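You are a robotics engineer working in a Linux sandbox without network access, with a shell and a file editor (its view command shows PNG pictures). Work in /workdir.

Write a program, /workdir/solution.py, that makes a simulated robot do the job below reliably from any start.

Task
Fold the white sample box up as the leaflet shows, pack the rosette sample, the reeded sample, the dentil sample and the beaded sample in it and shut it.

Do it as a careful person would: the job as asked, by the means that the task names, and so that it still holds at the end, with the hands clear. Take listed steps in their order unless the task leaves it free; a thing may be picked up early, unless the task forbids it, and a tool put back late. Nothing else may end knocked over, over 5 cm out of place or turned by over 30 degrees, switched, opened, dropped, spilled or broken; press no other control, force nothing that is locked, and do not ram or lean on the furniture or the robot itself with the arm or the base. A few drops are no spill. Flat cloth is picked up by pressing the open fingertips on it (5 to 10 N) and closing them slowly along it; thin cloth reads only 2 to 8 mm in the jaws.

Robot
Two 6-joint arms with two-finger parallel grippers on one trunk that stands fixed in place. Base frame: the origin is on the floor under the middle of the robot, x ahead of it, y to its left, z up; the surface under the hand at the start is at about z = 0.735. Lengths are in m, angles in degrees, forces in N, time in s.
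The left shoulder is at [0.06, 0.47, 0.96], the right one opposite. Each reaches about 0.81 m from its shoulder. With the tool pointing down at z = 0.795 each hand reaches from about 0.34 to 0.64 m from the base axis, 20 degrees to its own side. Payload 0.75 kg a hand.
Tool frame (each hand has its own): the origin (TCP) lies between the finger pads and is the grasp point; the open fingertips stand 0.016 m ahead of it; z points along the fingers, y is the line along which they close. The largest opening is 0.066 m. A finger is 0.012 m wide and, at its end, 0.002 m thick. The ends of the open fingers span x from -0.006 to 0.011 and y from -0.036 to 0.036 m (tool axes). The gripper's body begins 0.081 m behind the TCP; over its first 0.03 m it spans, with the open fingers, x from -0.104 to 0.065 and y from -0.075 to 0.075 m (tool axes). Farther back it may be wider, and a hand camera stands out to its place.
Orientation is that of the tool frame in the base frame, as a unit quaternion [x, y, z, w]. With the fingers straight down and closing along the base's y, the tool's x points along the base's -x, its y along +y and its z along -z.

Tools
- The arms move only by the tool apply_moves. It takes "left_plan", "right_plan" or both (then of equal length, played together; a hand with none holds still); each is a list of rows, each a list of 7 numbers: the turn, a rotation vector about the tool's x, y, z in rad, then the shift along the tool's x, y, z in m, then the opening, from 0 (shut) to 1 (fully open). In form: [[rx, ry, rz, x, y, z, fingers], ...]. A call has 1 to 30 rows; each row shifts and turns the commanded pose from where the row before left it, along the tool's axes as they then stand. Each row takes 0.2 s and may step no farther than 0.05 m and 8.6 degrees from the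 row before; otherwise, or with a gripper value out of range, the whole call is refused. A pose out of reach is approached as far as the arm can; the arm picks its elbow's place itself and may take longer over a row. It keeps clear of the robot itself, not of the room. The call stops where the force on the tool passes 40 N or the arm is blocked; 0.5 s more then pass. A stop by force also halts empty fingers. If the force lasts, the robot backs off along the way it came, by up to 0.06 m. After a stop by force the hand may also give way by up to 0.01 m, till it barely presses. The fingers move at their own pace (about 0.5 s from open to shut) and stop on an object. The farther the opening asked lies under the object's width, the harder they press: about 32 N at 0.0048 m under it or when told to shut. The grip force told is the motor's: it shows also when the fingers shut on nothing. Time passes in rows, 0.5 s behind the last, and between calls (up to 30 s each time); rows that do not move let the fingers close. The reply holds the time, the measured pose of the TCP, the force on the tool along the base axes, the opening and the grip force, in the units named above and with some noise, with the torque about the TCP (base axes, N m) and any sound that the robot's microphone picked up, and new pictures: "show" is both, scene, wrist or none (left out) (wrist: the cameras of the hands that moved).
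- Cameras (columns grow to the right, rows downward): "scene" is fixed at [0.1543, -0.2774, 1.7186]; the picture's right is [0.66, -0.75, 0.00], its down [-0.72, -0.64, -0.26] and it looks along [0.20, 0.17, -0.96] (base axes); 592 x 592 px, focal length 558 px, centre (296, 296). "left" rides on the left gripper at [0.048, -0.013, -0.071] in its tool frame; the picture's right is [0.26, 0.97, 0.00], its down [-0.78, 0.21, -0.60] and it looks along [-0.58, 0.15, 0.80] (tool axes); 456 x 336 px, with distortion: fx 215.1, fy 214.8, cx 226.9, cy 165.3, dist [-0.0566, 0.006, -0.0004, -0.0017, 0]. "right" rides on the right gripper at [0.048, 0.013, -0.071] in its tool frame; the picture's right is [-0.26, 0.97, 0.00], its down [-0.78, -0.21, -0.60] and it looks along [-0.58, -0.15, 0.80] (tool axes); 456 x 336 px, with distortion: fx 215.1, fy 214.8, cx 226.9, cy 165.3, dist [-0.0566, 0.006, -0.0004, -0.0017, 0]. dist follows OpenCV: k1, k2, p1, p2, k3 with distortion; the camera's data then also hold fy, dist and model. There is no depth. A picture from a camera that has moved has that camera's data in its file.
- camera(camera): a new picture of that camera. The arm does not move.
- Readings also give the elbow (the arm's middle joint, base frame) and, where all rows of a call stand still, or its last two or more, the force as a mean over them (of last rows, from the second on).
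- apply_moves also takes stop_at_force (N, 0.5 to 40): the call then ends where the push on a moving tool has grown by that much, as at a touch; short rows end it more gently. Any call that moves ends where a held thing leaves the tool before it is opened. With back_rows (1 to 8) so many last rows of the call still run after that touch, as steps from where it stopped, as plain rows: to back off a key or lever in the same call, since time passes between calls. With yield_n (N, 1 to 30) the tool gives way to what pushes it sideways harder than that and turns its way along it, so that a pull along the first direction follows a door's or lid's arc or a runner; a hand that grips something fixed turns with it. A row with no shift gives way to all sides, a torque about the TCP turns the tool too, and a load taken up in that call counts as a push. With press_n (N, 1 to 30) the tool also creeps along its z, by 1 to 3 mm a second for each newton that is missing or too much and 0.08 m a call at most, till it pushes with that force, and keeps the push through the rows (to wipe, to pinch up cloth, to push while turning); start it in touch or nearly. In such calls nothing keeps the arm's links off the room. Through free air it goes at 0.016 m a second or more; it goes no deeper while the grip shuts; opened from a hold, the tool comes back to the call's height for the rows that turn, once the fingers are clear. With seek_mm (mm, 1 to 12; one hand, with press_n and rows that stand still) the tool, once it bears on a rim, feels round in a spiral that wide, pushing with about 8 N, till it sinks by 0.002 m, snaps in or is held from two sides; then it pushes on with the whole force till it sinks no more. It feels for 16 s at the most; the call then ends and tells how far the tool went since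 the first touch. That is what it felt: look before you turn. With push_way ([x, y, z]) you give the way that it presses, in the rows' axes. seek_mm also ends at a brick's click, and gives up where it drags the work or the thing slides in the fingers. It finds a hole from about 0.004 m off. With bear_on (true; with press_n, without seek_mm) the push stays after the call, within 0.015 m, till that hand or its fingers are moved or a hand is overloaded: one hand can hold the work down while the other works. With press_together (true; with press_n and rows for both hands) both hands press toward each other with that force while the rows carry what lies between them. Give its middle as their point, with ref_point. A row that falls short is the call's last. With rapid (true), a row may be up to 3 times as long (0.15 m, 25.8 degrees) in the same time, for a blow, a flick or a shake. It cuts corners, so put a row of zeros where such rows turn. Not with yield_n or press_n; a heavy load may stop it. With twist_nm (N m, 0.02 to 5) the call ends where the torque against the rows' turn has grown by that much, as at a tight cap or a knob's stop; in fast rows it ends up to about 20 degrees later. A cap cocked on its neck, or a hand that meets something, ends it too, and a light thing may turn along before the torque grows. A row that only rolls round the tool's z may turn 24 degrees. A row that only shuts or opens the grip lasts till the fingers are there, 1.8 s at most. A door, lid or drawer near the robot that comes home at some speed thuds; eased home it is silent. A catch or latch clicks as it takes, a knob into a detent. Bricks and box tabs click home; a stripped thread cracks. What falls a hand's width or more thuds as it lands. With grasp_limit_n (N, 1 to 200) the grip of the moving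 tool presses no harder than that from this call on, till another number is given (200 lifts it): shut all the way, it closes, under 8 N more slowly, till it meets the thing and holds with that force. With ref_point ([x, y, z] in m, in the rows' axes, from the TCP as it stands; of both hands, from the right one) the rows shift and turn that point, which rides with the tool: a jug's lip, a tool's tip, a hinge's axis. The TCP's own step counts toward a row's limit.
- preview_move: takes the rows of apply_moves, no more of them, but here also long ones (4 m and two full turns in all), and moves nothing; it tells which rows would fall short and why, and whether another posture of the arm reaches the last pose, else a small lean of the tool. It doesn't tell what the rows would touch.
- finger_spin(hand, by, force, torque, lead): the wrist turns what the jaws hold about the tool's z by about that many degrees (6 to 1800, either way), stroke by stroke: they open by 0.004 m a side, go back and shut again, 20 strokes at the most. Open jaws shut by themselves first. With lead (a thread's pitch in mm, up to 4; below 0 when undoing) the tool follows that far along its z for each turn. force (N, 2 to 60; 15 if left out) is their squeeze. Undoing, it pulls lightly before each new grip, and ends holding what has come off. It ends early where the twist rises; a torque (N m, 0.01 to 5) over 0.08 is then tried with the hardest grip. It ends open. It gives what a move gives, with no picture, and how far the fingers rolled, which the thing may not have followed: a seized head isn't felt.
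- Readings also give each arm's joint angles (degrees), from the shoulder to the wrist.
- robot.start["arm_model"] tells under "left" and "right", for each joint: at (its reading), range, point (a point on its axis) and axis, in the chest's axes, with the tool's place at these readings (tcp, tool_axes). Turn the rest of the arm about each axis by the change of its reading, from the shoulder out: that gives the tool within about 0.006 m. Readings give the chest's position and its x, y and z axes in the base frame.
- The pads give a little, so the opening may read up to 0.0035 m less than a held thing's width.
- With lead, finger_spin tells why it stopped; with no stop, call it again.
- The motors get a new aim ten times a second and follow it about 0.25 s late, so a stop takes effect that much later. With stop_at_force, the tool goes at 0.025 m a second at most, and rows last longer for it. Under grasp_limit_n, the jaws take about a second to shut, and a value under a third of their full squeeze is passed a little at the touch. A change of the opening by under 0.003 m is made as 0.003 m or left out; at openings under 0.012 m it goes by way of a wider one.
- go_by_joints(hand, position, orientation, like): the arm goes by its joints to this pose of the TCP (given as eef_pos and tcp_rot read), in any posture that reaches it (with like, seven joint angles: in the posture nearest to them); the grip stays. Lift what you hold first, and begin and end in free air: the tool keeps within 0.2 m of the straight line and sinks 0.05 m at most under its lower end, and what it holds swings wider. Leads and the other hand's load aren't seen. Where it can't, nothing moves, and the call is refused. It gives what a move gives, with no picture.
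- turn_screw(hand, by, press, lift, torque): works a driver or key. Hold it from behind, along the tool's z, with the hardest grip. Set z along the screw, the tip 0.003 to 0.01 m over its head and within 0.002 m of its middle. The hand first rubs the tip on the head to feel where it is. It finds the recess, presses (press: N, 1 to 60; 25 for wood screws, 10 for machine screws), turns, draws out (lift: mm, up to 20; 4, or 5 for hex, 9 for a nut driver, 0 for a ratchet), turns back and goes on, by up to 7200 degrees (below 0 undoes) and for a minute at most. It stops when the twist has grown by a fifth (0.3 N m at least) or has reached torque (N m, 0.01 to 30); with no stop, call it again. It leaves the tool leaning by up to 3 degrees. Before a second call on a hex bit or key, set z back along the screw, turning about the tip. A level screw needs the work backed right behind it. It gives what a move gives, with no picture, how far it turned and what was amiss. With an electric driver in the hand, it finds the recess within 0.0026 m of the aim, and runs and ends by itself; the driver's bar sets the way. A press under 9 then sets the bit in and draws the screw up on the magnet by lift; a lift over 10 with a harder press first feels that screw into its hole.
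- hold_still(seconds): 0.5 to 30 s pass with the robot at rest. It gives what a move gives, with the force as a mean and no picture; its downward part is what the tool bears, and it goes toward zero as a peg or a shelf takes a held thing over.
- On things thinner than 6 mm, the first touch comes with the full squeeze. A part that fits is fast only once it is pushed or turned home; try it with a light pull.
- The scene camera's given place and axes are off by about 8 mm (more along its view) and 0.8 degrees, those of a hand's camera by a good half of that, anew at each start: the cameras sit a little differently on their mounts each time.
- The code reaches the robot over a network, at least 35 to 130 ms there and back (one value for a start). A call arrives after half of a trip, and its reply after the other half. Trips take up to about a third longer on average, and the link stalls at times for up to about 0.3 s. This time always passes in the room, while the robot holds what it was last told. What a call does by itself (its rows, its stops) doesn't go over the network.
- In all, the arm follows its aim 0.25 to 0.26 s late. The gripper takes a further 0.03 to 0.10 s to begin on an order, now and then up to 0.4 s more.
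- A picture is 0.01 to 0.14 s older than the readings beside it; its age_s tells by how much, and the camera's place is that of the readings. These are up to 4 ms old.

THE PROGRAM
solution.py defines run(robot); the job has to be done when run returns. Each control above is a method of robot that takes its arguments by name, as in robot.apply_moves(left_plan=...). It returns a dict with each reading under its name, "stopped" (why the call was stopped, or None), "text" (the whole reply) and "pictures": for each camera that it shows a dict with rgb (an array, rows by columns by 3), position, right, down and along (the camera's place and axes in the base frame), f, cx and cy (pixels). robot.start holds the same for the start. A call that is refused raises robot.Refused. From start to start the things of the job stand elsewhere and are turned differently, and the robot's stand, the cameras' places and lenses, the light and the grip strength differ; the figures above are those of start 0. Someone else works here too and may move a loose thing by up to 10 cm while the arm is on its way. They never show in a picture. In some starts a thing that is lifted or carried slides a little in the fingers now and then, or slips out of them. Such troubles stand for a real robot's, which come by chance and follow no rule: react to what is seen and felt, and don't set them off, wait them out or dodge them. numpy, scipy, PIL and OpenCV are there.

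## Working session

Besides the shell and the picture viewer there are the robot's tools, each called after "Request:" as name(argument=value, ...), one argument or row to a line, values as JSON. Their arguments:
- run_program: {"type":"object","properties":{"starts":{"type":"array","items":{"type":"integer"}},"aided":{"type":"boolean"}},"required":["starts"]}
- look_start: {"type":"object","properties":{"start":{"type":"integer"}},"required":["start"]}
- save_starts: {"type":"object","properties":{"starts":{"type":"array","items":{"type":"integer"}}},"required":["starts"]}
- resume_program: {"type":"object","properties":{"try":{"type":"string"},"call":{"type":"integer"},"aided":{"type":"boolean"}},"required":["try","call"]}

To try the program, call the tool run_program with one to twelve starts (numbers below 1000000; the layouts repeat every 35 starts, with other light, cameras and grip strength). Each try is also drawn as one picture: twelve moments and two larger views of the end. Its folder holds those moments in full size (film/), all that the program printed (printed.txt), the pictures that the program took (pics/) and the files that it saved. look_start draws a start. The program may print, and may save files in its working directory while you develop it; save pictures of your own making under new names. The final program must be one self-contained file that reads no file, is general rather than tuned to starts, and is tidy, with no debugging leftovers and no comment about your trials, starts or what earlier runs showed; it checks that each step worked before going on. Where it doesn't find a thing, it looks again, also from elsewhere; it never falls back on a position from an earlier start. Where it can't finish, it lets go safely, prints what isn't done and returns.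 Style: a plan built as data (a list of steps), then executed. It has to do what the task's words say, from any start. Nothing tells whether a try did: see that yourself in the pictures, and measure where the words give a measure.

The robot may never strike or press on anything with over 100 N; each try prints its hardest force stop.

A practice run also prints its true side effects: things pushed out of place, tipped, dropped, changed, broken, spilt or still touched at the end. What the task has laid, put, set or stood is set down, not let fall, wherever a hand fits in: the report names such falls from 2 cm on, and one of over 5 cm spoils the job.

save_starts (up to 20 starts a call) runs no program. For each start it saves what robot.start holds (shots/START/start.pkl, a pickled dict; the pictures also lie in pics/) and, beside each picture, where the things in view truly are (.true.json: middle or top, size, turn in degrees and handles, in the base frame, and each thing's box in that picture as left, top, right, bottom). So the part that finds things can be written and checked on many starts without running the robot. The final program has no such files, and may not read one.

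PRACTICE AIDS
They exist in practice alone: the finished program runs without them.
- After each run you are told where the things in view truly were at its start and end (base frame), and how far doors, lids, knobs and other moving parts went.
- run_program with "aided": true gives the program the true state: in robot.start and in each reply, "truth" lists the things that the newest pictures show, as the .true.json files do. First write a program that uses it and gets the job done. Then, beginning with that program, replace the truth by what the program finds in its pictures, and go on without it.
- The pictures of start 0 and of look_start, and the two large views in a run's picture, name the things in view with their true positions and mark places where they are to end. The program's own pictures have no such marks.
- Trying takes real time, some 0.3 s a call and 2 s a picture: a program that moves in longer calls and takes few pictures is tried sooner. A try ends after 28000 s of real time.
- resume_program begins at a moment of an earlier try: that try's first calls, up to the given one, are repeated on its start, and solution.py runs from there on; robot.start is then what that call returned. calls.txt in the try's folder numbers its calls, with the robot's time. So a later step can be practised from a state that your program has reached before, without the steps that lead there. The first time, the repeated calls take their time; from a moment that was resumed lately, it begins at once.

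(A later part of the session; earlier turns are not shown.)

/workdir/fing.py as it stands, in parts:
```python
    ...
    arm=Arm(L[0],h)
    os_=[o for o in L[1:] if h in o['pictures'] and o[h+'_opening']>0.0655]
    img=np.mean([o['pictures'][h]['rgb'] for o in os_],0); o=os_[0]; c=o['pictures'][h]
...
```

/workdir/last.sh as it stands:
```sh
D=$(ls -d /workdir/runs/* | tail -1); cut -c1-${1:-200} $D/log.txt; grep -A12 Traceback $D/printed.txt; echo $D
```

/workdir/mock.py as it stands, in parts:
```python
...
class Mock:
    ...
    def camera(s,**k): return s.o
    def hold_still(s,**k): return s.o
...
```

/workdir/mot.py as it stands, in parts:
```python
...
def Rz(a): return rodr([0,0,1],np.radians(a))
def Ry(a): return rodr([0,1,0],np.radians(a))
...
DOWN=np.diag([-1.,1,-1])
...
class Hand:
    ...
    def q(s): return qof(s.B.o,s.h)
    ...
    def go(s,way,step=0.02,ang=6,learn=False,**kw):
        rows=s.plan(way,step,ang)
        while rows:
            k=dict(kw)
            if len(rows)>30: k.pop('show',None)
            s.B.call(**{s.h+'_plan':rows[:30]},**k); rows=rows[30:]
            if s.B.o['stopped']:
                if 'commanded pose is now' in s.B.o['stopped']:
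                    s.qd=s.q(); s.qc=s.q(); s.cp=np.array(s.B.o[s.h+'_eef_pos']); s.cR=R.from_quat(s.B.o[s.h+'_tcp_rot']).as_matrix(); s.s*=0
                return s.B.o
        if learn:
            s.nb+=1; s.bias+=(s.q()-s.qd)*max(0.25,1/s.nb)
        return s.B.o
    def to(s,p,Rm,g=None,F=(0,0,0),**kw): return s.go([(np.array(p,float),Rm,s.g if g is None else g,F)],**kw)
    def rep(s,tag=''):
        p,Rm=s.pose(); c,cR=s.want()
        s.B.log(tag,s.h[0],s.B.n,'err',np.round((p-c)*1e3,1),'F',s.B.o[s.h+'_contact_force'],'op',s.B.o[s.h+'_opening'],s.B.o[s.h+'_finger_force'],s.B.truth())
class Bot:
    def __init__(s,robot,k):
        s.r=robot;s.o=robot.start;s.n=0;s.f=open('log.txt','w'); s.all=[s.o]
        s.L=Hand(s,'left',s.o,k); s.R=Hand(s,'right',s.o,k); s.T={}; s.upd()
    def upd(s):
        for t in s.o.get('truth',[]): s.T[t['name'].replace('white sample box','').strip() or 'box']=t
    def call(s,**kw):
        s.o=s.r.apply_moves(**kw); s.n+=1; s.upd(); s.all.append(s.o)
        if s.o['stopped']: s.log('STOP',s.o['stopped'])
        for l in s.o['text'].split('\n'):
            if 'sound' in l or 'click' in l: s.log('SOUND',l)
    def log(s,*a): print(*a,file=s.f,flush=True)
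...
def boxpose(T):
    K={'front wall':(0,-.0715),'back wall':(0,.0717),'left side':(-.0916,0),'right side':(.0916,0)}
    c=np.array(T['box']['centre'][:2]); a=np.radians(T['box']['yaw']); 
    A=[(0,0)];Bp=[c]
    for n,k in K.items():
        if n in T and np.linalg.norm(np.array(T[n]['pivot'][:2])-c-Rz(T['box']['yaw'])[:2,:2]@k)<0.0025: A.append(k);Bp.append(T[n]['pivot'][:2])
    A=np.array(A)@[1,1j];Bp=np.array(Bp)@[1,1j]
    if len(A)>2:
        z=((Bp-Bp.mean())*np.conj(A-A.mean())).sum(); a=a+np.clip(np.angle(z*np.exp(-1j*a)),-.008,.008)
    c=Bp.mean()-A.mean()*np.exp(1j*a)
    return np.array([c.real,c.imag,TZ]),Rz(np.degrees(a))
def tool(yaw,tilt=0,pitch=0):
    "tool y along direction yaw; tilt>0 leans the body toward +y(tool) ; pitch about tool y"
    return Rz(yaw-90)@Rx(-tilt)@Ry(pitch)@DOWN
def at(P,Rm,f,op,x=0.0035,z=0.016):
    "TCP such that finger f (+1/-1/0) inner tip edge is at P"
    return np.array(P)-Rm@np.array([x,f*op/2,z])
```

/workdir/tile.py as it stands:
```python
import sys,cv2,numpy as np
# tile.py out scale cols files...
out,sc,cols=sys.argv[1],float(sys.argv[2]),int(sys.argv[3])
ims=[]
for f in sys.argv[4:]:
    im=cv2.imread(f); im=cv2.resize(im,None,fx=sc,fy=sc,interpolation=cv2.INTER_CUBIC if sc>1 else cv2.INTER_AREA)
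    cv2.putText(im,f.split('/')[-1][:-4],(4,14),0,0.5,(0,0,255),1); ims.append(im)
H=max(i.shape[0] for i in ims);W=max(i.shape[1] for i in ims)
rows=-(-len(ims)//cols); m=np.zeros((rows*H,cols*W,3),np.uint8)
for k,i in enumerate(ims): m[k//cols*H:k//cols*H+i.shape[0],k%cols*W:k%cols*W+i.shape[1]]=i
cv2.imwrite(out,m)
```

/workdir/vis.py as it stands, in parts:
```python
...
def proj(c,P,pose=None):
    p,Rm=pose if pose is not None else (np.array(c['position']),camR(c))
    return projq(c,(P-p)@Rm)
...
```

View /workdir/v/a.png

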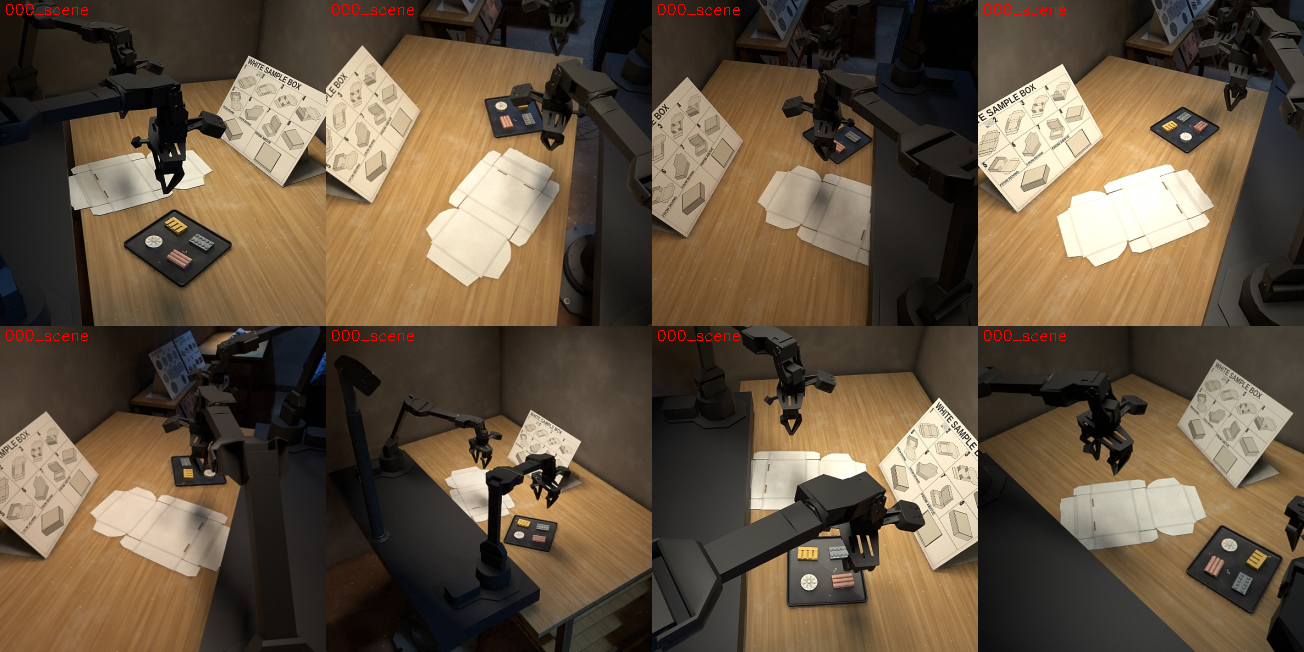

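```bash
cd /workdir; cat > solution.py <<'E'
import sys; sys.path.insert(0,'/workdir')
from mot import *
def run(robot):
    b=Bot(robot,12); L,Rr=b.L,b.R
    Rr.to([0.36,-0.25,0.9],DOWN,learn=True)
    Rr.to([0.42,-0.06,0.80],Rz(90)@Ry(-35)@DOWN,1)
    def W(P,tilt,f,op,F=0,n=None,g=None):
        Rm=Rb@tool(180,tilt); w=(at(c+Rb@np.array(P),Rm,f,op),Rm,op/0.066 if g is None else g,(0,0,-F))
        return w+(n,) if n else w
    for F,G in ((10,10),(12,14),(14,20)):
        c,Rb=boxpose(b.T); op=.058
        u=-0.146
        L.go([W([u,0,0.06],6,1,op)],learn=True,grasp_limit_n=G)
        L.go([W([u,0,0.03],6,1,op)],learn=True)
        L.go([W([u,0,0.007],6,1,op)],step=0.005,learn=True); L.rep()
        L.go([W([u,0,0.001],6,1,op,0,4)]); L.rep('down')
        L.go([W([-0.136,0,0.001],6,1,op,0,4)]); L.rep('push')
        ua=-0.136+op
        L.go([W([ua,0,0.003],1.5,-1,op,F,4)]); L.rep('A down')
        L.g=0
        L.go([W([ua,0,0.003],1.5,-1,op,F,6,0)]); L.rep('squeeze')
        for t in (-3,-6,-9,-12,-15,-20,-25,-30,-35,-40,-45):
            op=b.o['left_opening']
            L.go([W([ua,0,0.003],t,-1,op,F,2,0)]); L.rep(t)
            if t in(-15,-30,-45): robot.camera(camera='right')
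            if t<-5 and b.T['left side']['now']<2: break
        ok=b.T['left side']['now']>2
        op=b.o['left_opening']; L.g=op/.066
        L.go([W([ua,0,0.003],t,-1,op,0,4,1)]); L.rep('rel')
        L.go([W([ua,0,0.015],t,-1,.066,0,4)]); L.rep('rel')
        L.go([W([-0.1,0,0.08],0,-1,.066,0)],show='wrist'); L.rep('rel')
        if ok: break
E
python3 mock.py 12
```

```text
mock ok
```

Request:
run_program(
  starts=[12],
  aided=true,
)

```text
start 12: the program crashed; ended at 51 s after 32 calls; force stops 2, the hardest at 40 N; side effects: none; picture: runs/013_start12/film.png
truly, at the start (base frame, m): white sample box middle [0.343, 0.053, 0.736], turned -99.0 degrees; rosette sample middle [0.308, -0.267, 0.748], turned -66.0 degrees; white sample box inside top [0.344, 0.053, 0.738], turned -99.0 degrees; reeded sample middle [0.344, -0.349, 0.748], turned -62.0 degrees; dentil sample middle [0.384, -0.233, 0.748], turned -71.0 degrees; beaded sample middle [0.421, -0.315, 0.748], turned -63.0 degrees; white sample box right side middle [0.325, -0.061, 0.736], turned to 0.0 degrees (shut 90.0, open 0.0); white sample box right front ear middle [0.228, -0.045, 0.736], turned to -0.0 degrees (shut 90.0, open 0.0); white sample box front wall middle [0.249, 0.068, 0.736], turned to -0.0 degrees (shut 90.0, open 0.0); white sample box wall top middle [0.222, 0.072, 0.736], turned to -0.0 degrees (shut 90.0, open 0.0); white sample box inner wall middle [0.196, 0.076, 0.736], turned to 0.0 degrees (shut 90.0, open 0.0); white sample box right back ear middle [0.418, -0.076, 0.736], turned to 0.0 degrees (shut 90.0, open 0.0); sample tray middle [0.364, -0.291, 0.741], turned -66.0 degrees; white sample box back wall middle [0.437, 0.038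, 0.736], turned to -0.0 degrees (shut 90.0, open 0.0); white sample box left side middle [0.361, 0.167, 0.736], turned to 0.0 degrees (shut 90.0, open 0.0); white sample box left front ear middle [0.265, 0.182, 0.736], turned to -0.0 degrees (shut 90.0, open 0.0)
truly, at the end (base frame, m): white sample box middle [0.34, -0.019, 0.736], turned -95.0 degrees; rosette sample middle [0.308, -0.271, 0.748], turned -68.0 degrees; white sample box inside top [0.342, -0.019, 0.738], turned -95.0 degrees; reeded sample middle [0.343, -0.354, 0.748], turned -64.0 degrees; white sample box left side middle [0.35, 0.09, 0.751], turned to 38.5 degrees (shut 90.0, open 0.0); white sample box back wall middle [0.435, -0.028, 0.737], turned to 0.1 degrees (shut 90.0, open 0.0); white sample box left back ear middle [0.444, 0.082, 0.751], turned to 0.7 degrees (shut 90.0, open 0.0); white sample box left front ear middle [0.253, 0.099, 0.751], turned to 0.3 degrees (shut 90.0, open 0.0); white sample box lid middle [0.525, -0.036, 0.737], turned to -0.1 degrees (shut 90.0, open 0.0); white sample box right side middle [0.33, -0.134, 0.737], turned to 0.0 degrees (shut 90.0, open 0.0); white sample box right lid wing middle [0.518, -0.14, 0.737], turned to 0.0 degrees (shut 90.0, open 0.0); white sample box front wall middle [0.245, -0.011, 0.737], turned to 0.2 degrees (shut 90.0, open 0.0); white sample box wall top middle [0.218, -0.008, 0.737], turned to 0.0 degrees (shut 90.0, open 0.0); white sample box left lid wing middle [0.537, 0.068, 0.737], turned to 0.1 degrees (shut 90.0, open 0.0); white sample box inner wall middle [0.192, -0.006, 0.737], turned to 0.0 degrees (shut 90.0, open 0.0); white sample box lid flap middle [0.61, -0.043, 0.737], turned to 0.0 degrees (shut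 90.0, open 0.0)
truly, parts that move: white sample box right side turns from 90 (shut) to 0 (open) degrees: 0 at the start, 0 to 0 on the way, 0 at the end; white sample box right front ear turns from 90 (shut) to 0 (open) degrees: -0 at the start, -0 to -0 on the way, -0 at the end; white sample box front wall turns from 90 (shut) to 0 (open) degrees: -0 at the start, -0 to 0.2 on the way, 0.2 at the end; white sample box wall top turns from 90 (shut) to 0 (open) degrees: -0 at the start, -0 to -0 on the way, 0 at the end; white sample box inner wall turns from 90 (shut) to 0 (open) degrees: 0 at the start, 0 to 0 on the way, 0 at the end; white sample box right back ear turns from 90 (shut) to 0 (open) degrees: 0 at the start, 0 to 0.2 on the way, 0.2 at the end; white sample box back wall turns from 90 (shut) to 0 (open) degrees: -0 at the start, -0 to 0.2 on the way, 0.1 at the end; white sample box left side turns from 90 (shut) to 0 (open) degrees: 0 at the start, -0.1 to 38.5 on the way, 38.5 at the end
Traceback (most recent call last):
  File "solution.py", line 24, in run
    L.go([W([ua,0,0.003],t,-1,op,F,2,0)]); L.rep(t)
    ~~~~^^^^^^^^^^^^^^^^^^^^^^^^^^^^^^^^^
  File "/workdir/mot.py", line 47, in go
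    rows=s.plan(way,step,ang)
  File "/workdir/mot.py", line 34, in plan
    if e>1e-3 or (q<s.arm.lim[:,0]).any() or (q>s.arm.lim[:,1]).any(): raise Exception(f'unreachable {s.h} {p} {np.degrees(q)} {e}')
                                                                       ^^^^^^^^^^^^^^^^^^^^^^^^^^^^^^^^^^^^^^^^^^^^^^^^^^^^^^^^^^^^^
Exception: unreachable left [0.3524 0.07   0.7639] [ 62.4815  74.1002  29.0879 -23.3371 110.0931  52.8104] 4.6051434318683526e-08
```

```bash
cd /workdir; sh last.sh
```

```text
 l 5 err [0.2 0.4 0.8] F [-7.4, 7.9, 5.1] op 0.057 0.1 | [0.343, 0.053, 0.736] y-99.0 t0 
down l 6 err [ 3.3 -2.3  2.6] F [-2.6, 3.0, 5.3] op 0.057 0.1 | [0.343, 0.053, 0.736] y-99.0 t0 
push l 7 err [ 3.9 -3.9  3.4] F [-9.9, 8.3, 3.6] op 0.057 0.1 | [0.343, 0.053, 0.736] y-99.0 t0 
A down l 8 err [ 3.2 -3.7  1.9] F [-5.2, 8.2, 19.3] op 0.057 0.0 | [0.343, 0.053, 0.736] y-99.0 t0 
squeeze l 9 err [6.  3.4 1.1] F [-1.6, 8.6, 19.9] op 0.0177 4.1 | [0.342, 0.041, 0.736] y-99.0 t0 
-3 l 10 err [5.8 4.4 0. ] F [-6.2, 14.6, 18.5] op 0.0 5.1 | [0.342, 0.03, 0.736] y-98.0 t0 lbe=1
-6 l 11 err [7.4 6.7 0.3] F [-7.4, 18.9, 22.2] op 0.0 5.4 | [0.342, 0.023, 0.736] y-98.0 t0 lbe=1
rel l 12 err [ 6.9 -1.1  4.9] F [-1.9, 5.0, 5.8] op 0.0655 0.0 | [0.341, -0.015, 0.736] y-96.0 t0 lbe=1
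rel l 13 err [ 3.9 -3.2  0.5] F [10.0, -12.0, -7.0] op 0.0658 0.1 | [0.34, -0.013, 0.737] y-96.0 t0 lbe=1
rel l 14 err [ 2.3 -2.2  0.5] F [9.6, -10.7, -6.1] op 0.0658 0.1 | [0.34, -0.013, 0.737] y-96.0 t0 lbe=1
 l 17 err [ 0.9 -1.8  0.4] F [-0.1, 0.7, 5.1] op 0.0568 0.1 | [0.34, -0.013, 0.737] y-96.0 t0 lbe=1
down l 18 err [-0.6 -1.1 -0.1] F [-5.0, 6.2, 5.3] op 0.0568 0.1 | [0.34, -0.013, 0.737] y-96.0 t0 lbe=1
push l 19 err [ 2.4 -2.3  1.1] F [-8.8, 12.6, 3.9] op 0.057 0.8 | [0.34, -0.017, 0.737] y-95.0 t0 lbe=1
A down l 20 err [ 2.1 -1.   0.2] F [-7.2, 12.4, 21.4] op 0.0565 0.2 | [0.34, -0.017, 0.736] y-95.0 t0 lbe=1
STOP stopped in row 1 (left hand): the force on the tool passed its limit at 40 N (the readings are from after the stop); the commanded pose is now the measured one
squeeze l 21 err [0. 0. 0.] F [3.2, -3.5, 0.1] op 0.0602 0.1 | [0.34, -0.018, 0.736] y-95.0 t0 lbe=1
-3 l 22 err [ 3.1 -1.3  0.2] F [-4.2, 7.0, 18.1] op 0.05 10.1 | [0.34, -0.019, 0.736] y-95.0 t0 ls=6 lbe=1
-6 l 23 err [3.5 3.3 0.4] F [-7.6, 16.1, 23.6] op 0.0493 12.7 | [0.34, -0.019, 0.736] y-95.0 t0 ls=10 lbe=1
-9 l 24 err [3.5 3.3 0.9] F [-7.8, 17.0, 23.0] op 0.0493 12.8 | [0.34, -0.019, 0.736] y-95.0 t0 ls=13 lbe=1
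-12 l 25 err [4.  3.9 0.7] F [-10.0, 18.7, 23.9] op 0.049 12.7 | [0.34, -0.019, 0.736] y-95.0 t0 ls=16 lbe=1
-15 l 26 err [3.3 3.4 1.1] F [-9.2, 17.1, 23.3] op 0.0488 12.0 | [0.34, -0.019, 0.736] y-95.0 t0 ls=19 lbe=1
-20 l 27 err [3.5 3.5 1. ] F [-9.7, 18.8, 23.6] op 0.0485 13.1 | [0.34, -0.019, 0.736] y-95.0 t0 ls=25 lbe=1
-25 l 28 err [4.1 6.3 0.5] F [-9.6, 22.2, 25.1] op 0.0435 10.0 | [0.34, -0.019, 0.736] y-95.0 t0 ls=28 lbe=1
-30 l 29 err [4.4 7.6 1.7] F [-10.3, 24.7, 26.4] op 0.0435 11.6 | [0.34, -0.019, 0.736] y-95.0 t0 ls=33 lbe=1
STOP stopped in row 2 (left hand): the force on the tool passed its limit at 40 N (the readings are from after the stop); the commanded pose is now the measured one
-35 l 30 err [0. 0. 0.] F [9.4, -18.8, 2.1] op 0.0425 11.1 | [0.34, -0.019, 0.736] y-95.0 t0 ls=38 lbe=1
Traceback (most recent call last):
  File "solution.py", line 24, in run
    L.go([W([ua,0,0.003],t,-1,op,F,2,0)]); L.rep(t)
    ~~~~^^^^^^^^^^^^^^^^^^^^^^^^^^^^^^^^^
  File "/workdir/mot.py", line 47, in go
    rows=s.plan(way,step,ang)
  File "/workdir/mot.py", line 34, in plan
    if e>1e-3 or (q<s.arm.lim[:,0]).any() or (q>s.arm.lim[:,1]).any(): raise Exception(f'unreachable {s.h} {p} {np.degrees(q)} {e}')
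                                                                       ^^^^^^^^^^^^^^^^^^^^^^^^^^^^^^^^^^^^^^^^^^^^^^^^^^^^^^^^^^^^^
/workdir/runs/013_start12
```

```bash
cd /workdir; tail -4 runs/013_start12/calls.txt | cut -c1-150; python3 - <<'E'
import re
s=open('mot.py').read()
s=s.replace("""        s.L=Hand(s,'left',s.o,k); s.R=Hand(s,'right',s.o,k); s.T={}; s.upd()
""","""        st=pickle.load(open(f'/workdir/shots/{k}/start.pkl','rb')) if s.o['time_s']>0 else s.o
        s.L=Hand(s,'left',st,k); s.R=Hand(s,'right',st,k); s.T={}; s.sf=open('state.pkl','wb')
        if s.o['time_s']>0: s.restore(k)
        s.upd()
    KEYS='qc qd s bias g nb cp cR'.split()
    def keep(s):
        pickle.dump((s.o['time_s'],s.o['left_eef_pos'],s.T,[{k:getattr(h,k) for k in s.KEYS} for h in (s.L,s.R)]),s.sf); s.sf.flush()
    def restore(s,k):
        import glob
        for fn in sorted(glob.glob(f'/workdir/runs/*_start{k}*/state.pkl'))[::-1]:
            f=open(fn,'rb'); hit=None
            while True:
                try: r=pickle.load(f)
                except Exception: break
                if abs(r[0]-s.o['time_s'])<.11 and np.allclose(r[1],s.o['left_eef_pos'],atol=4e-4): hit=r
            if hit:
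                s.T=hit[2]
                for h,d in zip((s.L,s.R),hit[3]): h.__dict__.update(d)
                s.log('restored',fn); return
        s.log('no state'); s.L.sync(); s.R.sync()
        for h in (s.L,s.R): h.g=s.o[h.h+'_opening']/.066
""")
s=s.replace("""                if 'commanded pose is now' in s.B.o['stopped']:
                    s.qd=s.q(); s.qc=s.q(); s.cp=np.array(s.B.o[s.h+'_eef_pos']); s.cR=R.from_quat(s.B.o[s.h+'_tcp_rot']).as_matrix(); s.s*=0
                return s.B.o
""","""                if 'commanded pose is now' in s.B.o['stopped']: s.sync()
                s.B.keep(); return s.B.o
""")
s=s.replace("""        return s.B.o
    def to(""","""        s.B.keep(); return s.B.o
    def sync(s):
        s.qd=s.q(); s.qc=s.q(); s.cp=np.array(s.B.o[s.h+'_eef_pos']); s.cR=R.from_quat(s.B.o[s.h+'_tcp_rot']).as_matrix(); s.s=s.s*0
    def to(""")
open('mot.py','w').write(s)
E
cat > solution.py <<'E'
import sys; sys.path.insert(0,'/workdir')
from mot import *
def run(robot):
    b=Bot(robot,12); L,Rr=b.L,b.R
    L.rep('start')
    for i in range(3):
        b.call(left_plan=[[0,0,0,0,0,0,.75+.12*i]]*2,show='both'); L.rep('open')
    b.call(left_plan=[[0,0,0,0,0,-.01,1]]*2,show='both'); L.rep('back')
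    b.call(left_plan=[[0,0,0,0,0,-.02,1]]*2,show='both'); L.rep('back')
    robot.hold_still(seconds=20)
    b.call(left_plan=[[0,0,0,0,0,0,1]]*2,show='both'); L.rep('later')
    print(b.T['left side']['now'])
E
```

```text
29 47.9 s apply_moves
30 48.9 s apply_moves
31 49.0 s camera
32 50.5 s apply_moves
```

Request:
resume_program(
  try="013_start12",
  call=32,
  aided=true,
)

```text
start 12: the program ran to its end; ended at 78 s after 7 calls; force stops 2, the hardest at 40 N; side effects: none; picture: runs/014_start12/film.png
truly, at the start (base frame, m): white sample box middle [0.343, 0.053, 0.736], turned -99.0 degrees; rosette sample middle [0.308, -0.267, 0.748], turned -66.0 degrees; white sample box inside top [0.344, 0.053, 0.738], turned -99.0 degrees; reeded sample middle [0.344, -0.349, 0.748], turned -62.0 degrees; dentil sample middle [0.384, -0.233, 0.748], turned -71.0 degrees; beaded sample middle [0.421, -0.315, 0.748], turned -63.0 degrees; white sample box right side middle [0.325, -0.061, 0.736], turned to 0.0 degrees (shut 90.0, open 0.0); white sample box right front ear middle [0.228, -0.045, 0.736], turned to -0.0 degrees (shut 90.0, open 0.0); white sample box front wall middle [0.249, 0.068, 0.736], turned to -0.0 degrees (shut 90.0, open 0.0); white sample box wall top middle [0.222, 0.072, 0.736], turned to -0.0 degrees (shut 90.0, open 0.0); white sample box inner wall middle [0.196, 0.076, 0.736], turned to 0.0 degrees (shut 90.0, open 0.0); white sample box right back ear middle [0.418, -0.076, 0.736], turned to 0.0 degrees (shut 90.0, open 0.0); sample tray middle [0.364, -0.291, 0.741], turned -66.0 degrees; white sample box back wall middle [0.437, 0.038, 0.736], turned to -0.0 degrees (shut 90.0, open 0.0); white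 sample box left side middle [0.361, 0.167, 0.736], turned to 0.0 degrees (shut 90.0, open 0.0); white sample box left front ear middle [0.265, 0.182, 0.736], turned to -0.0 degrees (shut 90.0, open 0.0)
truly, at the end (base frame, m): white sample box middle [0.343, -0.026, 0.736], turned -94.0 degrees; rosette sample middle [0.309, -0.274, 0.748], turned -69.0 degrees; white sample box inside top [0.344, -0.026, 0.738], turned -94.0 degrees; dentil sample middle [0.387, -0.243, 0.748], turned -74.0 degrees; white sample box back wall middle [0.438, -0.033, 0.737], turned to 0.0 degrees (shut 90.0, open 0.0); white sample box left side middle [0.352, 0.089, 0.742], turned to 13.9 degrees (shut 90.0, open 0.0); white sample box left back ear middle [0.446, 0.081, 0.742], turned to 0.7 degrees (shut 90.0, open 0.0); white sample box lid middle [0.527, -0.04, 0.737], turned to -0.0 degrees (shut 90.0, open 0.0); white sample box left front ear middle [0.254, 0.096, 0.742], turned to 0.2 degrees (shut 90.0, open 0.0); white sample box right side middle [0.334, -0.14, 0.737], turned to 0.0 degrees (shut 90.0, open 0.0); white sample box right lid wing middle [0.522, -0.145, 0.737], turned to 0.0 degrees (shut 90.0, open 0.0); white sample box front wall middle [0.248, -0.018, 0.737], turned to 0.3 degrees (shut 90.0, open 0.0); white sample box wall top middle [0.221, -0.016, 0.737], turned to -0.0 degrees (shut 90.0, open 0.0); white sample box left lid wing middle [0.538, 0.064, 0.737], turned to 0.1 degrees (shut 90.0, open 0.0); white sample box inner wall middle [0.195, -0.014, 0.737], turned to -0.0 degrees (shut 90.0, open 0.0); white sample box lid flap middle [0.613, -0.047, 0.736], turned to 0.0 degrees (shut 90.0, open 0.0)
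truly, parts that move: white sample box right side turns from 90 (shut) to 0 (open) degrees: 0 at the start, 0 to 0 on the way, 0 at the end; white sample box right front ear turns from 90 (shut) to 0 (open) degrees: -0 at the start, -0 to -0 on the way, -0 at the end; white sample box front wall turns from 90 (shut) to 0 (open) degrees: -0 at the start, -0 to 0.3 on the way, 0.3 at the end; white sample box wall top turns from 90 (shut) to 0 (open) degrees: -0 at the start, -0 to -0 on the way, -0 at the end; white sample box inner wall turns from 90 (shut) to 0 (open) degrees: 0 at the start, 0 to 0 on the way, -0 at the end; white sample box right back ear turns from 90 (shut) to 0 (open) degrees: 0 at the start, 0 to 0.2 on the way, 0.1 at the end; white sample box back wall turns from 90 (shut) to 0 (open) degrees: -0 at the start, -0 to 0.2 on the way, 0 at the end; white sample box left side turns from 90 (shut) to 0 (open) degrees: 0 at the start, -0.1 to 38.5 on the way, 13.9 at the end
13.9
```

```bash
cd /workdir; sh last.sh
```

```text
no state
start l 0 err [0. 0. 0.] F [8.7, -18.8, 2.3] op 0.0425 11.8 | [0.34, -0.019, 0.736] y-95.0 t0 ls=38 lbe=1
open l 1 err [-0.6  0.2  1.8] F [-7.3, 12.6, 2.3] op 0.0488 0.1 | [0.34, -0.02, 0.736] y-95.0 t0 ls=14 lbe=1
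open l 2 err [1.  1.1 3.5] F [9.4, -19.8, 5.6] op 0.056 0.0 | [0.341, -0.022, 0.736] y-95.0 t0 ls=14 lbe=1
open l 3 err [ 1.7 -0.8  5.5] F [6.8, -11.9, 4.9] op 0.0635 0.1 | [0.343, -0.025, 0.736] y-94.0 t0 ls=14 lbe=1
back l 4 err [  0.4 -11.8  22.3] F [-12.8, 25.5, 3.5] op 0.065 0.1 | [0.343, -0.026, 0.736] y-94.0 t0 ls=14 lbe=1
back l 5 err [ -2.  -24.2  37.5] F [-11.8, 24.7, 2.7] op 0.065 0.1 | [0.343, -0.026, 0.736] y-94.0 t0 ls=14 lbe=1
later l 6 err [ -2.5 -24.7  35.6] F [-3.4, 8.2, 2.2] op 0.065 0.1 | [0.343, -0.026, 0.736] y-94.0 t0 ls=14 lbe=1
/workdir/runs/014_start12
```

```bash
cd /workdir
python3 - <<'E'
import json,pickle,numpy as np
for k in range(35):
    T={}
    for c in('scene','left','right'):
        for t in json.load(open(f'shots/{k}/pics/000_{c}.true.json'))['things']: T[t['name']]=t
    o=[]
    for n,t in T.items():
        if n=='white sample box' or not('white sample box' in n or n.endswith(' sample')): o.append(f"{n.split()[-1]} {t['centre'][0]:.2f},{t['centre'][1]:.2f} {t.get('yaw'):.0f}"+(f" {t['size']}" if k in(0,1,2,3,4,5) and 'box' not in n else ''))
    print(k,' | '.join(o))
s=pickle.load(open('shots/0/start.pkl','rb')); print(s['arm_model']['left']['range'],s['arm_model']['right']['range'],s['arm_model']['left']['point'])
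E
```

```text
0 box 0.29,0.02 -59
1 box 0.34,0.11 -79 | tray 0.44,-0.21 -57 [0.21, 0.2, 0.012]
2 box 0.40,0.16 -19 | tray 0.34,-0.21 69 [0.21, 0.2, 0.012]
3 box 0.45,0.10 -20 | tray 0.49,-0.26 115 [0.21, 0.2, 0.012]
4 box 0.32,0.26 -116 | tray 0.32,-0.09 -121 [0.21, 0.2, 0.012]
5 box 0.25,0.18 -103 | tray 0.32,-0.17 140 [0.21, 0.2, 0.012]
6 box 0.29,0.16 -77 | tray 0.38,-0.15 168
7 box 0.38,0.25 -41 | tray 0.34,-0.20 -1
8 box 0.41,0.27 -42 | tray 0.44,-0.12 -111
9 box 0.33,0.19 -109 | tray 0.35,-0.11 -49
10 box 0.39,0.15 -64 | tray 0.37,-0.19 70
11 box 0.33,0.14 -68
12 box 0.34,0.05 -99 | tray 0.36,-0.29 -66
13 box 0.33,0.17 -38
14 box 0.45,0.18 14 | tray 0.52,-0.17 63
15 box 0.34,0.19 -75
16 box 0.48,0.21 13 | tray 0.44,-0.15 171
17 box 0.36,0.10 -13 | tray 0.41,-0.26 -51
18 box 0.38,0.21 -8 | tray 0.33,-0.23 124
19 box 0.47,0.16 -28 | tray 0.42,-0.27 -114
20 box 0.36,0.24 144 | tray 0.43,-0.15 13
21 box 0.32,0.19 -100 | tray 0.41,-0.11 -58
22 box 0.29,0.19 -96 | tray 0.39,-0.16 -3
23 box 0.37,0.24 -46 | tray 0.36,-0.15 103
24 box 0.37,0.09 -26
25 box 0.37,0.04 -11 | tray 0.39,-0.27 11
26 box 0.32,0.07 -53 | tray 0.42,-0.27 -55
27 box 0.30,0.23 -88
28 box 0.43,0.17 -9 | tray 0.40,-0.20 92
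29 box 0.36,0.15 -126 | tray 0.47,-0.24 -172
30 box 0.33,0.15 -10 | tray 0.33,-0.26 152
31 box 0.35,0.09 -70
32 box 0.40,0.13 -11 | tray 0.41,-0.21 97
33 box 0.36,0.20 -53 | tray 0.32,-0.14 72
34 box 0.36,0.06 -63 | tray 0.48,-0.27 -91
[[-175.0, 175.0], [-104.0, 70.0], [0.0, 0.0], [2.0, 178.0], [-175.0, 175.0], [-105.0, 126.0], [-175.0, 175.0]] [[-175.0, 175.0], [-104.0, 70.0], [0.0, 0.0], [2.0, 178.0], [-175.0, 175.0], [-105.0, 126.0], [-175.0, 175.0]] [[0.06, 0.47, -0.0481], [0.06, 0.47, 0.0], [0.06, 0.47, 0.0], [0.1647, 0.2401, 0.1724], [0.2476, 0.0581, 0.1774], [0.289, -0.0328, 0.1799], [0.2883, -0.0313, 0.0751]]
```

```bash
cd /workdir; cat > rect2.py <<'E'
import sys,pickle,cv2,numpy as np
from vis import *
ims=[]
for k in map(int,sys.argv[1:]):
    s=pickle.load(open(f'shots/{k}/start.pkl','rb')); c=s['pictures']['scene']
    X,Y=np.meshgrid(np.arange(1.0,0.05,-.005),np.arange(.55,-.6,-.005),indexing='ij')
    p=proj(c,np.stack([X,Y,X*0+.735],-1)).astype(np.float32)
    im=cv2.remap(np.ascontiguousarray(c['rgb'][...,::-1]),p[...,0],p[...,1],cv2.INTER_LINEAR)
    for x in (.2,.6,.7): cv2.line(im,(0,int((1-x)/.005)),(230,int((1-x)/.005)),(0,255,0),1)
    cv2.line(im,(110,0),(110,190),(0,255,0),1); cv2.putText(im,str(k),(3,14),0,.5,(0,0,255),2); ims.append(im)
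while len(ims)%6: ims.append(ims[0]*0)
cv2.imwrite('v/a.png',np.vstack([np.hstack(ims[i:i+6]) for i in range(0,len(ims),6)]))
E
python3 rect2.py $(seq 0 34)
```

```text
(no output)
```

View /workdir/v/a.png

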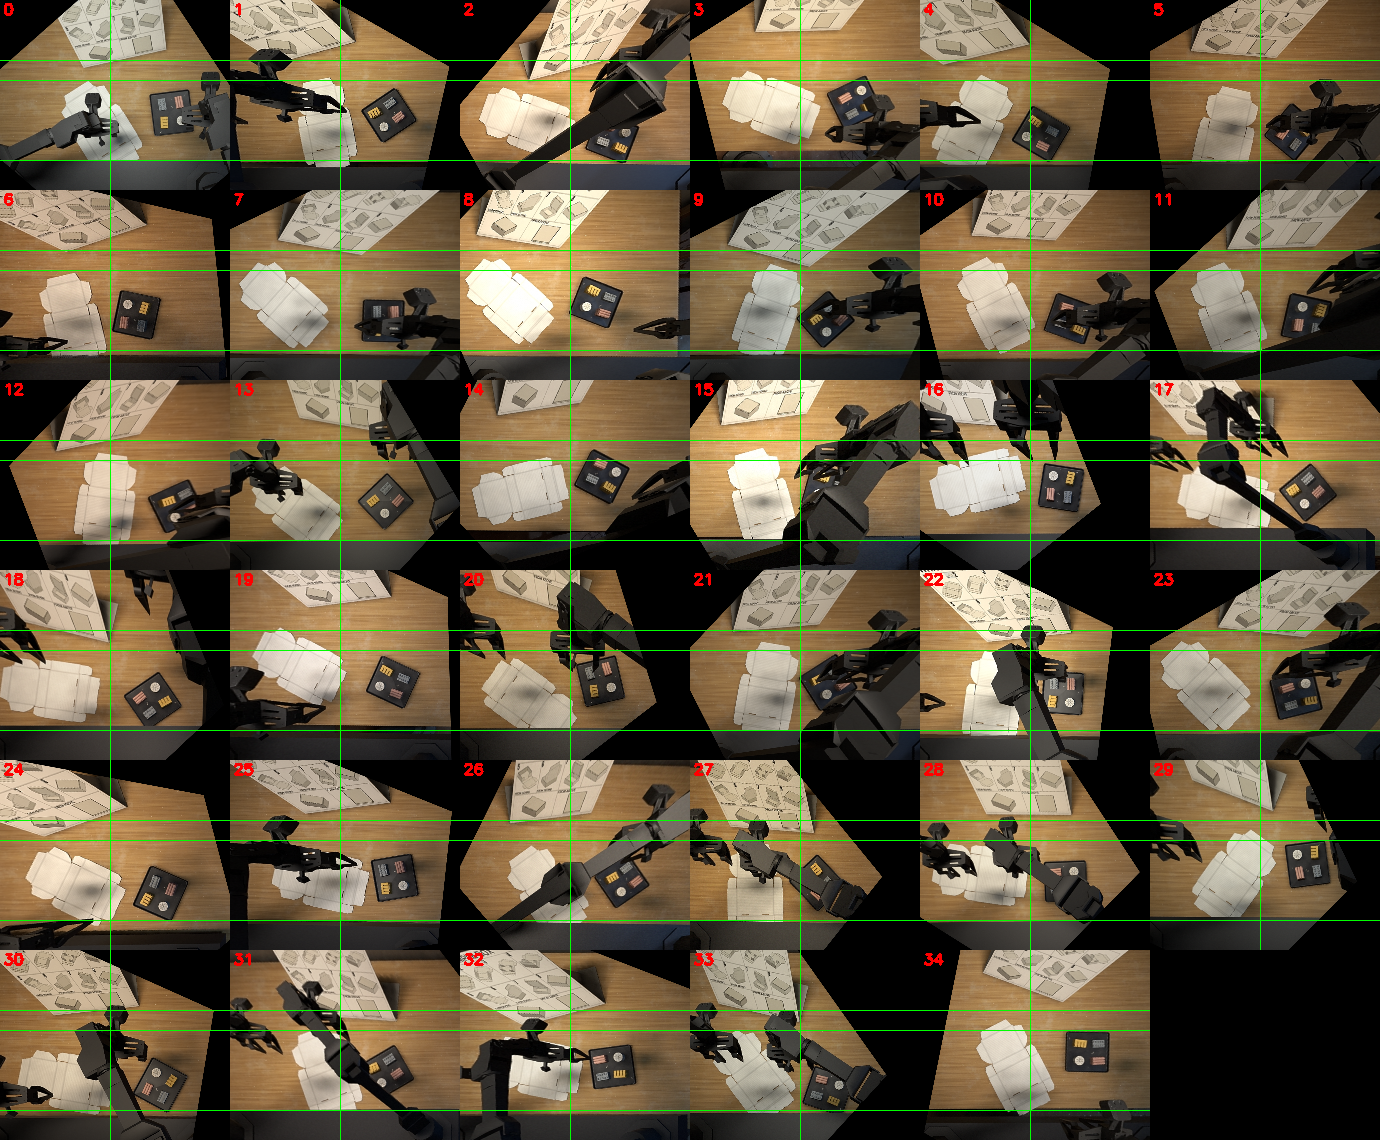

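```bash
cd /workdir; python3 - <<'E'
import json,pickle,numpy as np
for k in range(0,35):
    s=pickle.load(open(f'shots/{k}/start.pkl','rb'))
    T={}
    for c in('scene','left','right'):
        for t in json.load(open(f'shots/{k}/pics/000_{c}.true.json'))['things']: T[t['name']]=t
    print(k,s['chest position'],s['arm_model']['left']['point'][1],T['white sample box']['centre'][2],np.round(s['left_eef_pos'],2),np.round(s['right_eef_pos'],2),np.round(s['pictures']['scene']['position'],2))
E
python3 tile.py v/a.png 1 2 shots/{17,3}/pics/000_scene.png
```

```text
0 [0.0001, -0.0001, 0.96] [0.06, 0.47, 0.0] 0.736 [ 0.29 -0.03  0.94] [ 0.29 -0.4   1.07] [ 0.15 -0.28  1.72]
1 [-0.0, 0.0001, 0.96] [0.06, 0.47, 0.0] 0.736 [0.35 0.07 1.01] [ 0.38 -0.32  1.03] [ 0.2  -1.05  1.54]
2 [0.0, -0.0, 0.96] [0.06, 0.47, 0.0] 0.736 [0.41 0.1  0.96] [ 0.34 -0.24  1.03] [-0.02  0.7   1.45]
3 [0.0, 0.0002, 0.9599] [0.06, 0.47, 0.0] 0.736 [0.35 0.06 0.98] [ 0.38 -0.26  1.05] [0.38 0.59 1.56]
4 [-0.0002, -0.0, 0.9601] [0.06, 0.47, 0.0] 0.736 [0.32 0.16 1.07] [ 0.34 -0.09  1.02] [ 0.27 -0.62  1.43]
5 [0.0001, 0.0, 0.9599] [0.06, 0.47, 0.0] 0.736 [0.33 0.13 0.99] [ 0.37 -0.19  1.  ] [0.3  0.66 1.54]
6 [-0.0, 0.0001, 0.96] [0.06, 0.47, 0.0] 0.736 [0.33 0.13 1.02] [ 0.33 -0.13  1.02] [ 0.51 -0.99  1.61]
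7 [0.0, 0.0001, 0.96] [0.06, 0.47, 0.0] 0.736 [0.33 0.14 0.99] [ 0.32 -0.14  1.04] [0.35 0.74 1.55]
8 [-0.0001, -0.0001, 0.96] [0.06, 0.47, 0.0] 0.736 [0.28 0.09 1.06] [ 0.37 -0.2   1.02] [0.23 0.77 1.49]
9 [0.0, 0.0001, 0.96] [0.06, 0.47, 0.0] 0.736 [0.37 0.19 1.  ] [ 0.33 -0.13  1.01] [0.34 0.73 1.45]
10 [0.0001, -0.0, 0.9599] [0.06, 0.47, 0.0] 0.736 [0.34 0.1  1.01] [ 0.36 -0.21  0.99] [0.31 0.62 1.53]
11 [0.0, 0.0, 0.9598] [0.06, 0.47, 0.0] 0.736 [0.35 0.07 0.99] [ 0.39 -0.25  1.06] [0.08 0.7  1.41]
12 [-0.0, 0.0001, 0.96] [0.06, 0.47, 0.0] 0.736 [ 0.29 -0.03  0.94] [ 0.31 -0.35  0.98] [0.16 0.62 1.37]
13 [0.0001, 0.0, 0.9598] [0.06, 0.47, 0.0] 0.736 [0.34 0.1  0.97] [ 0.41 -0.3   1.06] [ 0.06 -0.3   1.62]
14 [-0.0001, 0.0, 0.9601] [0.06, 0.47, 0.0] 0.736 [0.28 0.08 1.05] [ 0.37 -0.2   1.04] [0.07 0.7  1.43]
15 [-0.0001, -0.0001, 0.9599] [0.06, 0.47, 0.0] 0.736 [0.37 0.19 0.98] [ 0.32 -0.16  1.07] [0.11 0.64 1.49]
16 [-0.0001, -0.0001, 0.9602] [0.06, 0.47, 0.0] 0.736 [0.33 0.12 1.01] [ 0.31 -0.17  1.05] [-0.09 -0.32  1.5 ]
17 [-0.0001, -0.0, 0.96] [0.06, 0.47, 0.0] 0.736 [0.35 0.07 0.97] [ 0.4  -0.34  0.98] [-0.58 -1.44  2.08]
18 [0.0001, -0.0001, 0.96] [0.06, 0.47, 0.0] 0.736 [0.29 0.05 1.06] [ 0.45 -0.32  1.03] [-0.07 -0.41  1.5 ]
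19 [-0.0, -0.0, 0.96] [0.06, 0.47, 0.0] 0.736 [0.35 0.06 0.99] [ 0.36 -0.22  1.05] [ 0.46 -0.73  1.48]
20 [-0.0, -0.0001, 0.96] [0.06, 0.47, 0.0] 0.736 [0.37 0.19 1.  ] [ 0.34 -0.1   0.99] [-0.03 -0.2   1.55]
21 [0.0, -0.0001, 0.9601] [0.06, 0.47, 0.0] 0.736 [0.33 0.13 0.99] [ 0.34 -0.11  1.02] [0.14 0.64 1.46]
22 [0.0001, -0.0001, 0.9601] [0.06, 0.47, 0.0] 0.736 [0.33 0.14 1.01] [ 0.42 -0.24  0.98] [ 0.32 -0.52  1.52]
23 [0.0, 0.0001, 0.9601] [0.06, 0.47, 0.0] 0.736 [0.36 0.21 1.04] [ 0.34 -0.11  1.05] [0.21 0.73 1.52]
24 [0.0001, -0.0001, 0.9601] [0.06, 0.47, 0.0] 0.736 [0.35 0.06 0.98] [ 0.38 -0.31  1.04] [ 0.56 -0.84  1.38]
25 [-0.0, 0.0001, 0.96] [0.06, 0.47, 0.0] 0.736 [0.35 0.04 1.01] [ 0.43 -0.33  1.  ] [ 0.36 -1.02  1.57]
26 [0.0001, -0.0001, 0.9601] [0.06, 0.47, 0.0] 0.736 [ 0.35 -0.    0.99] [ 0.32 -0.35  1.05] [-0.02  0.46  1.49]
27 [-0.0, -0.0001, 0.9599] [0.06, 0.47, 0.0] 0.736 [0.36 0.21 1.  ] [ 0.29 -0.05  1.07] [-0.1  -0.42  1.87]
28 [0.0001, 0.0002, 0.96] [0.06, 0.47, 0.0] 0.736 [0.33 0.12 0.98] [ 0.32 -0.14  1.02] [-0.08 -0.51  1.85]
29 [0.0, -0.0, 0.9601] [0.06, 0.47, 0.0] 0.736 [0.28 0.06 1.05] [ 0.43 -0.39  0.99] [-0.08 -0.41  1.56]
30 [0.0002, 0.0, 0.9601] [0.06, 0.47, 0.0] 0.736 [0.29 0.03 1.05] [ 0.42 -0.26  1.01] [ 0.3  -0.57  1.62]
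31 [-0.0, 0.0001, 0.9601] [0.06, 0.47, 0.0] 0.736 [0.34 0.1  1.  ] [ 0.35 -0.22  1.06] [-0.55 -1.24  2.24]
32 [-0.0, -0.0002, 0.9598] [0.06, 0.47, 0.0] 0.736 [0.35 0.03 0.98] [ 0.42 -0.3   0.97] [ 0.3 -1.3  1.8]
33 [-0.0001, 0.0, 0.96] [0.06, 0.47, 0.0] 0.736 [0.32 0.15 1.05] [ 0.27 -0.11  1.07] [-0.15 -0.4   1.89]
34 [-0.0001, 0.0, 0.9599] [0.06, 0.47, 0.0] 0.736 [0.29 0.04 1.06] [ 0.4  -0.39  1.03] [0.56 0.49 1.62]
```

View /workdir/v/a.png

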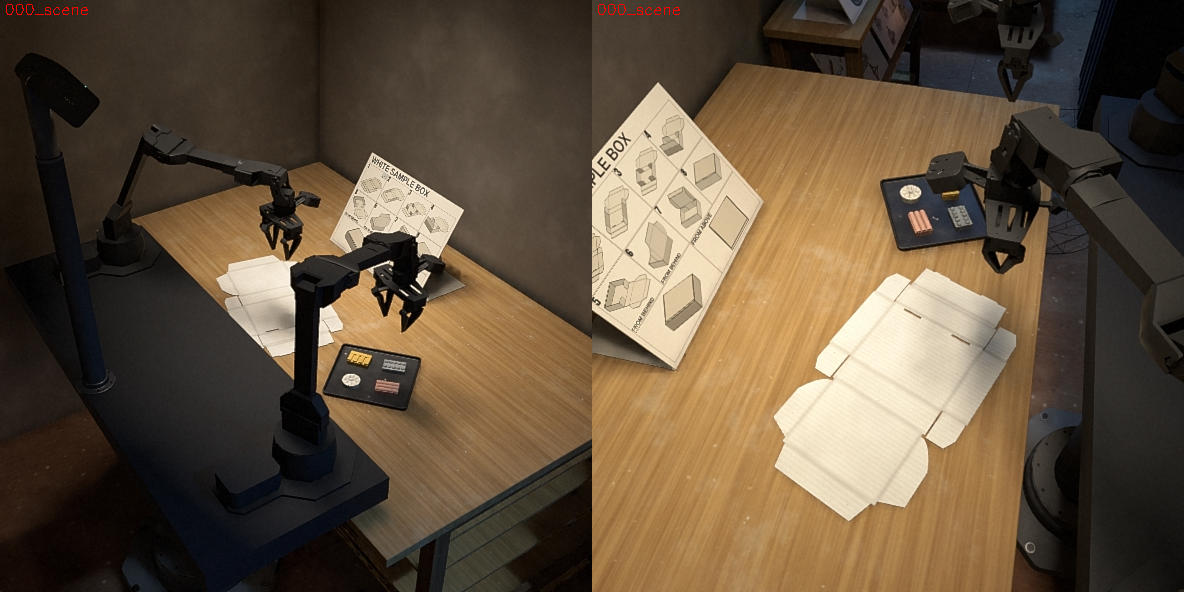

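```bash
cd /workdir; cat > /tmp/pl.py <<'E'
import sys; sys.path.insert(0,'/workdir')
import pickle,cv2,numpy as np
from vis import *
ims=[]
for k in (17,31,0,29,32,25):
    s=pickle.load(open(f'/workdir/shots/{k}/start.pkl','rb')); c=s['pictures']['scene']
    im=(255*(c['rgb'][...,::-1]/255.)**.55).astype(np.uint8).copy()
    for (x,z,col) in ((.17,.833,(0,255,0)),(.17,.783,(0,0,255))):
        P=np.array([(x,y,z) for y in np.arange(-.6,.61,.1)]); 
        for p in proj(c,P): cv2.circle(im,tuple(int(v) for v in np.clip(p,-1e4,1e4)),2,col,-1)
    ims.append(cv2.resize(im,None,fx=.75,fy=.75))
cv2.imwrite('/workdir/v/a.png',np.vstack([np.hstack(ims[:3]),np.hstack(ims[3:])]))
E
python3 /tmp/pl.py
```

```text
(no output)
```

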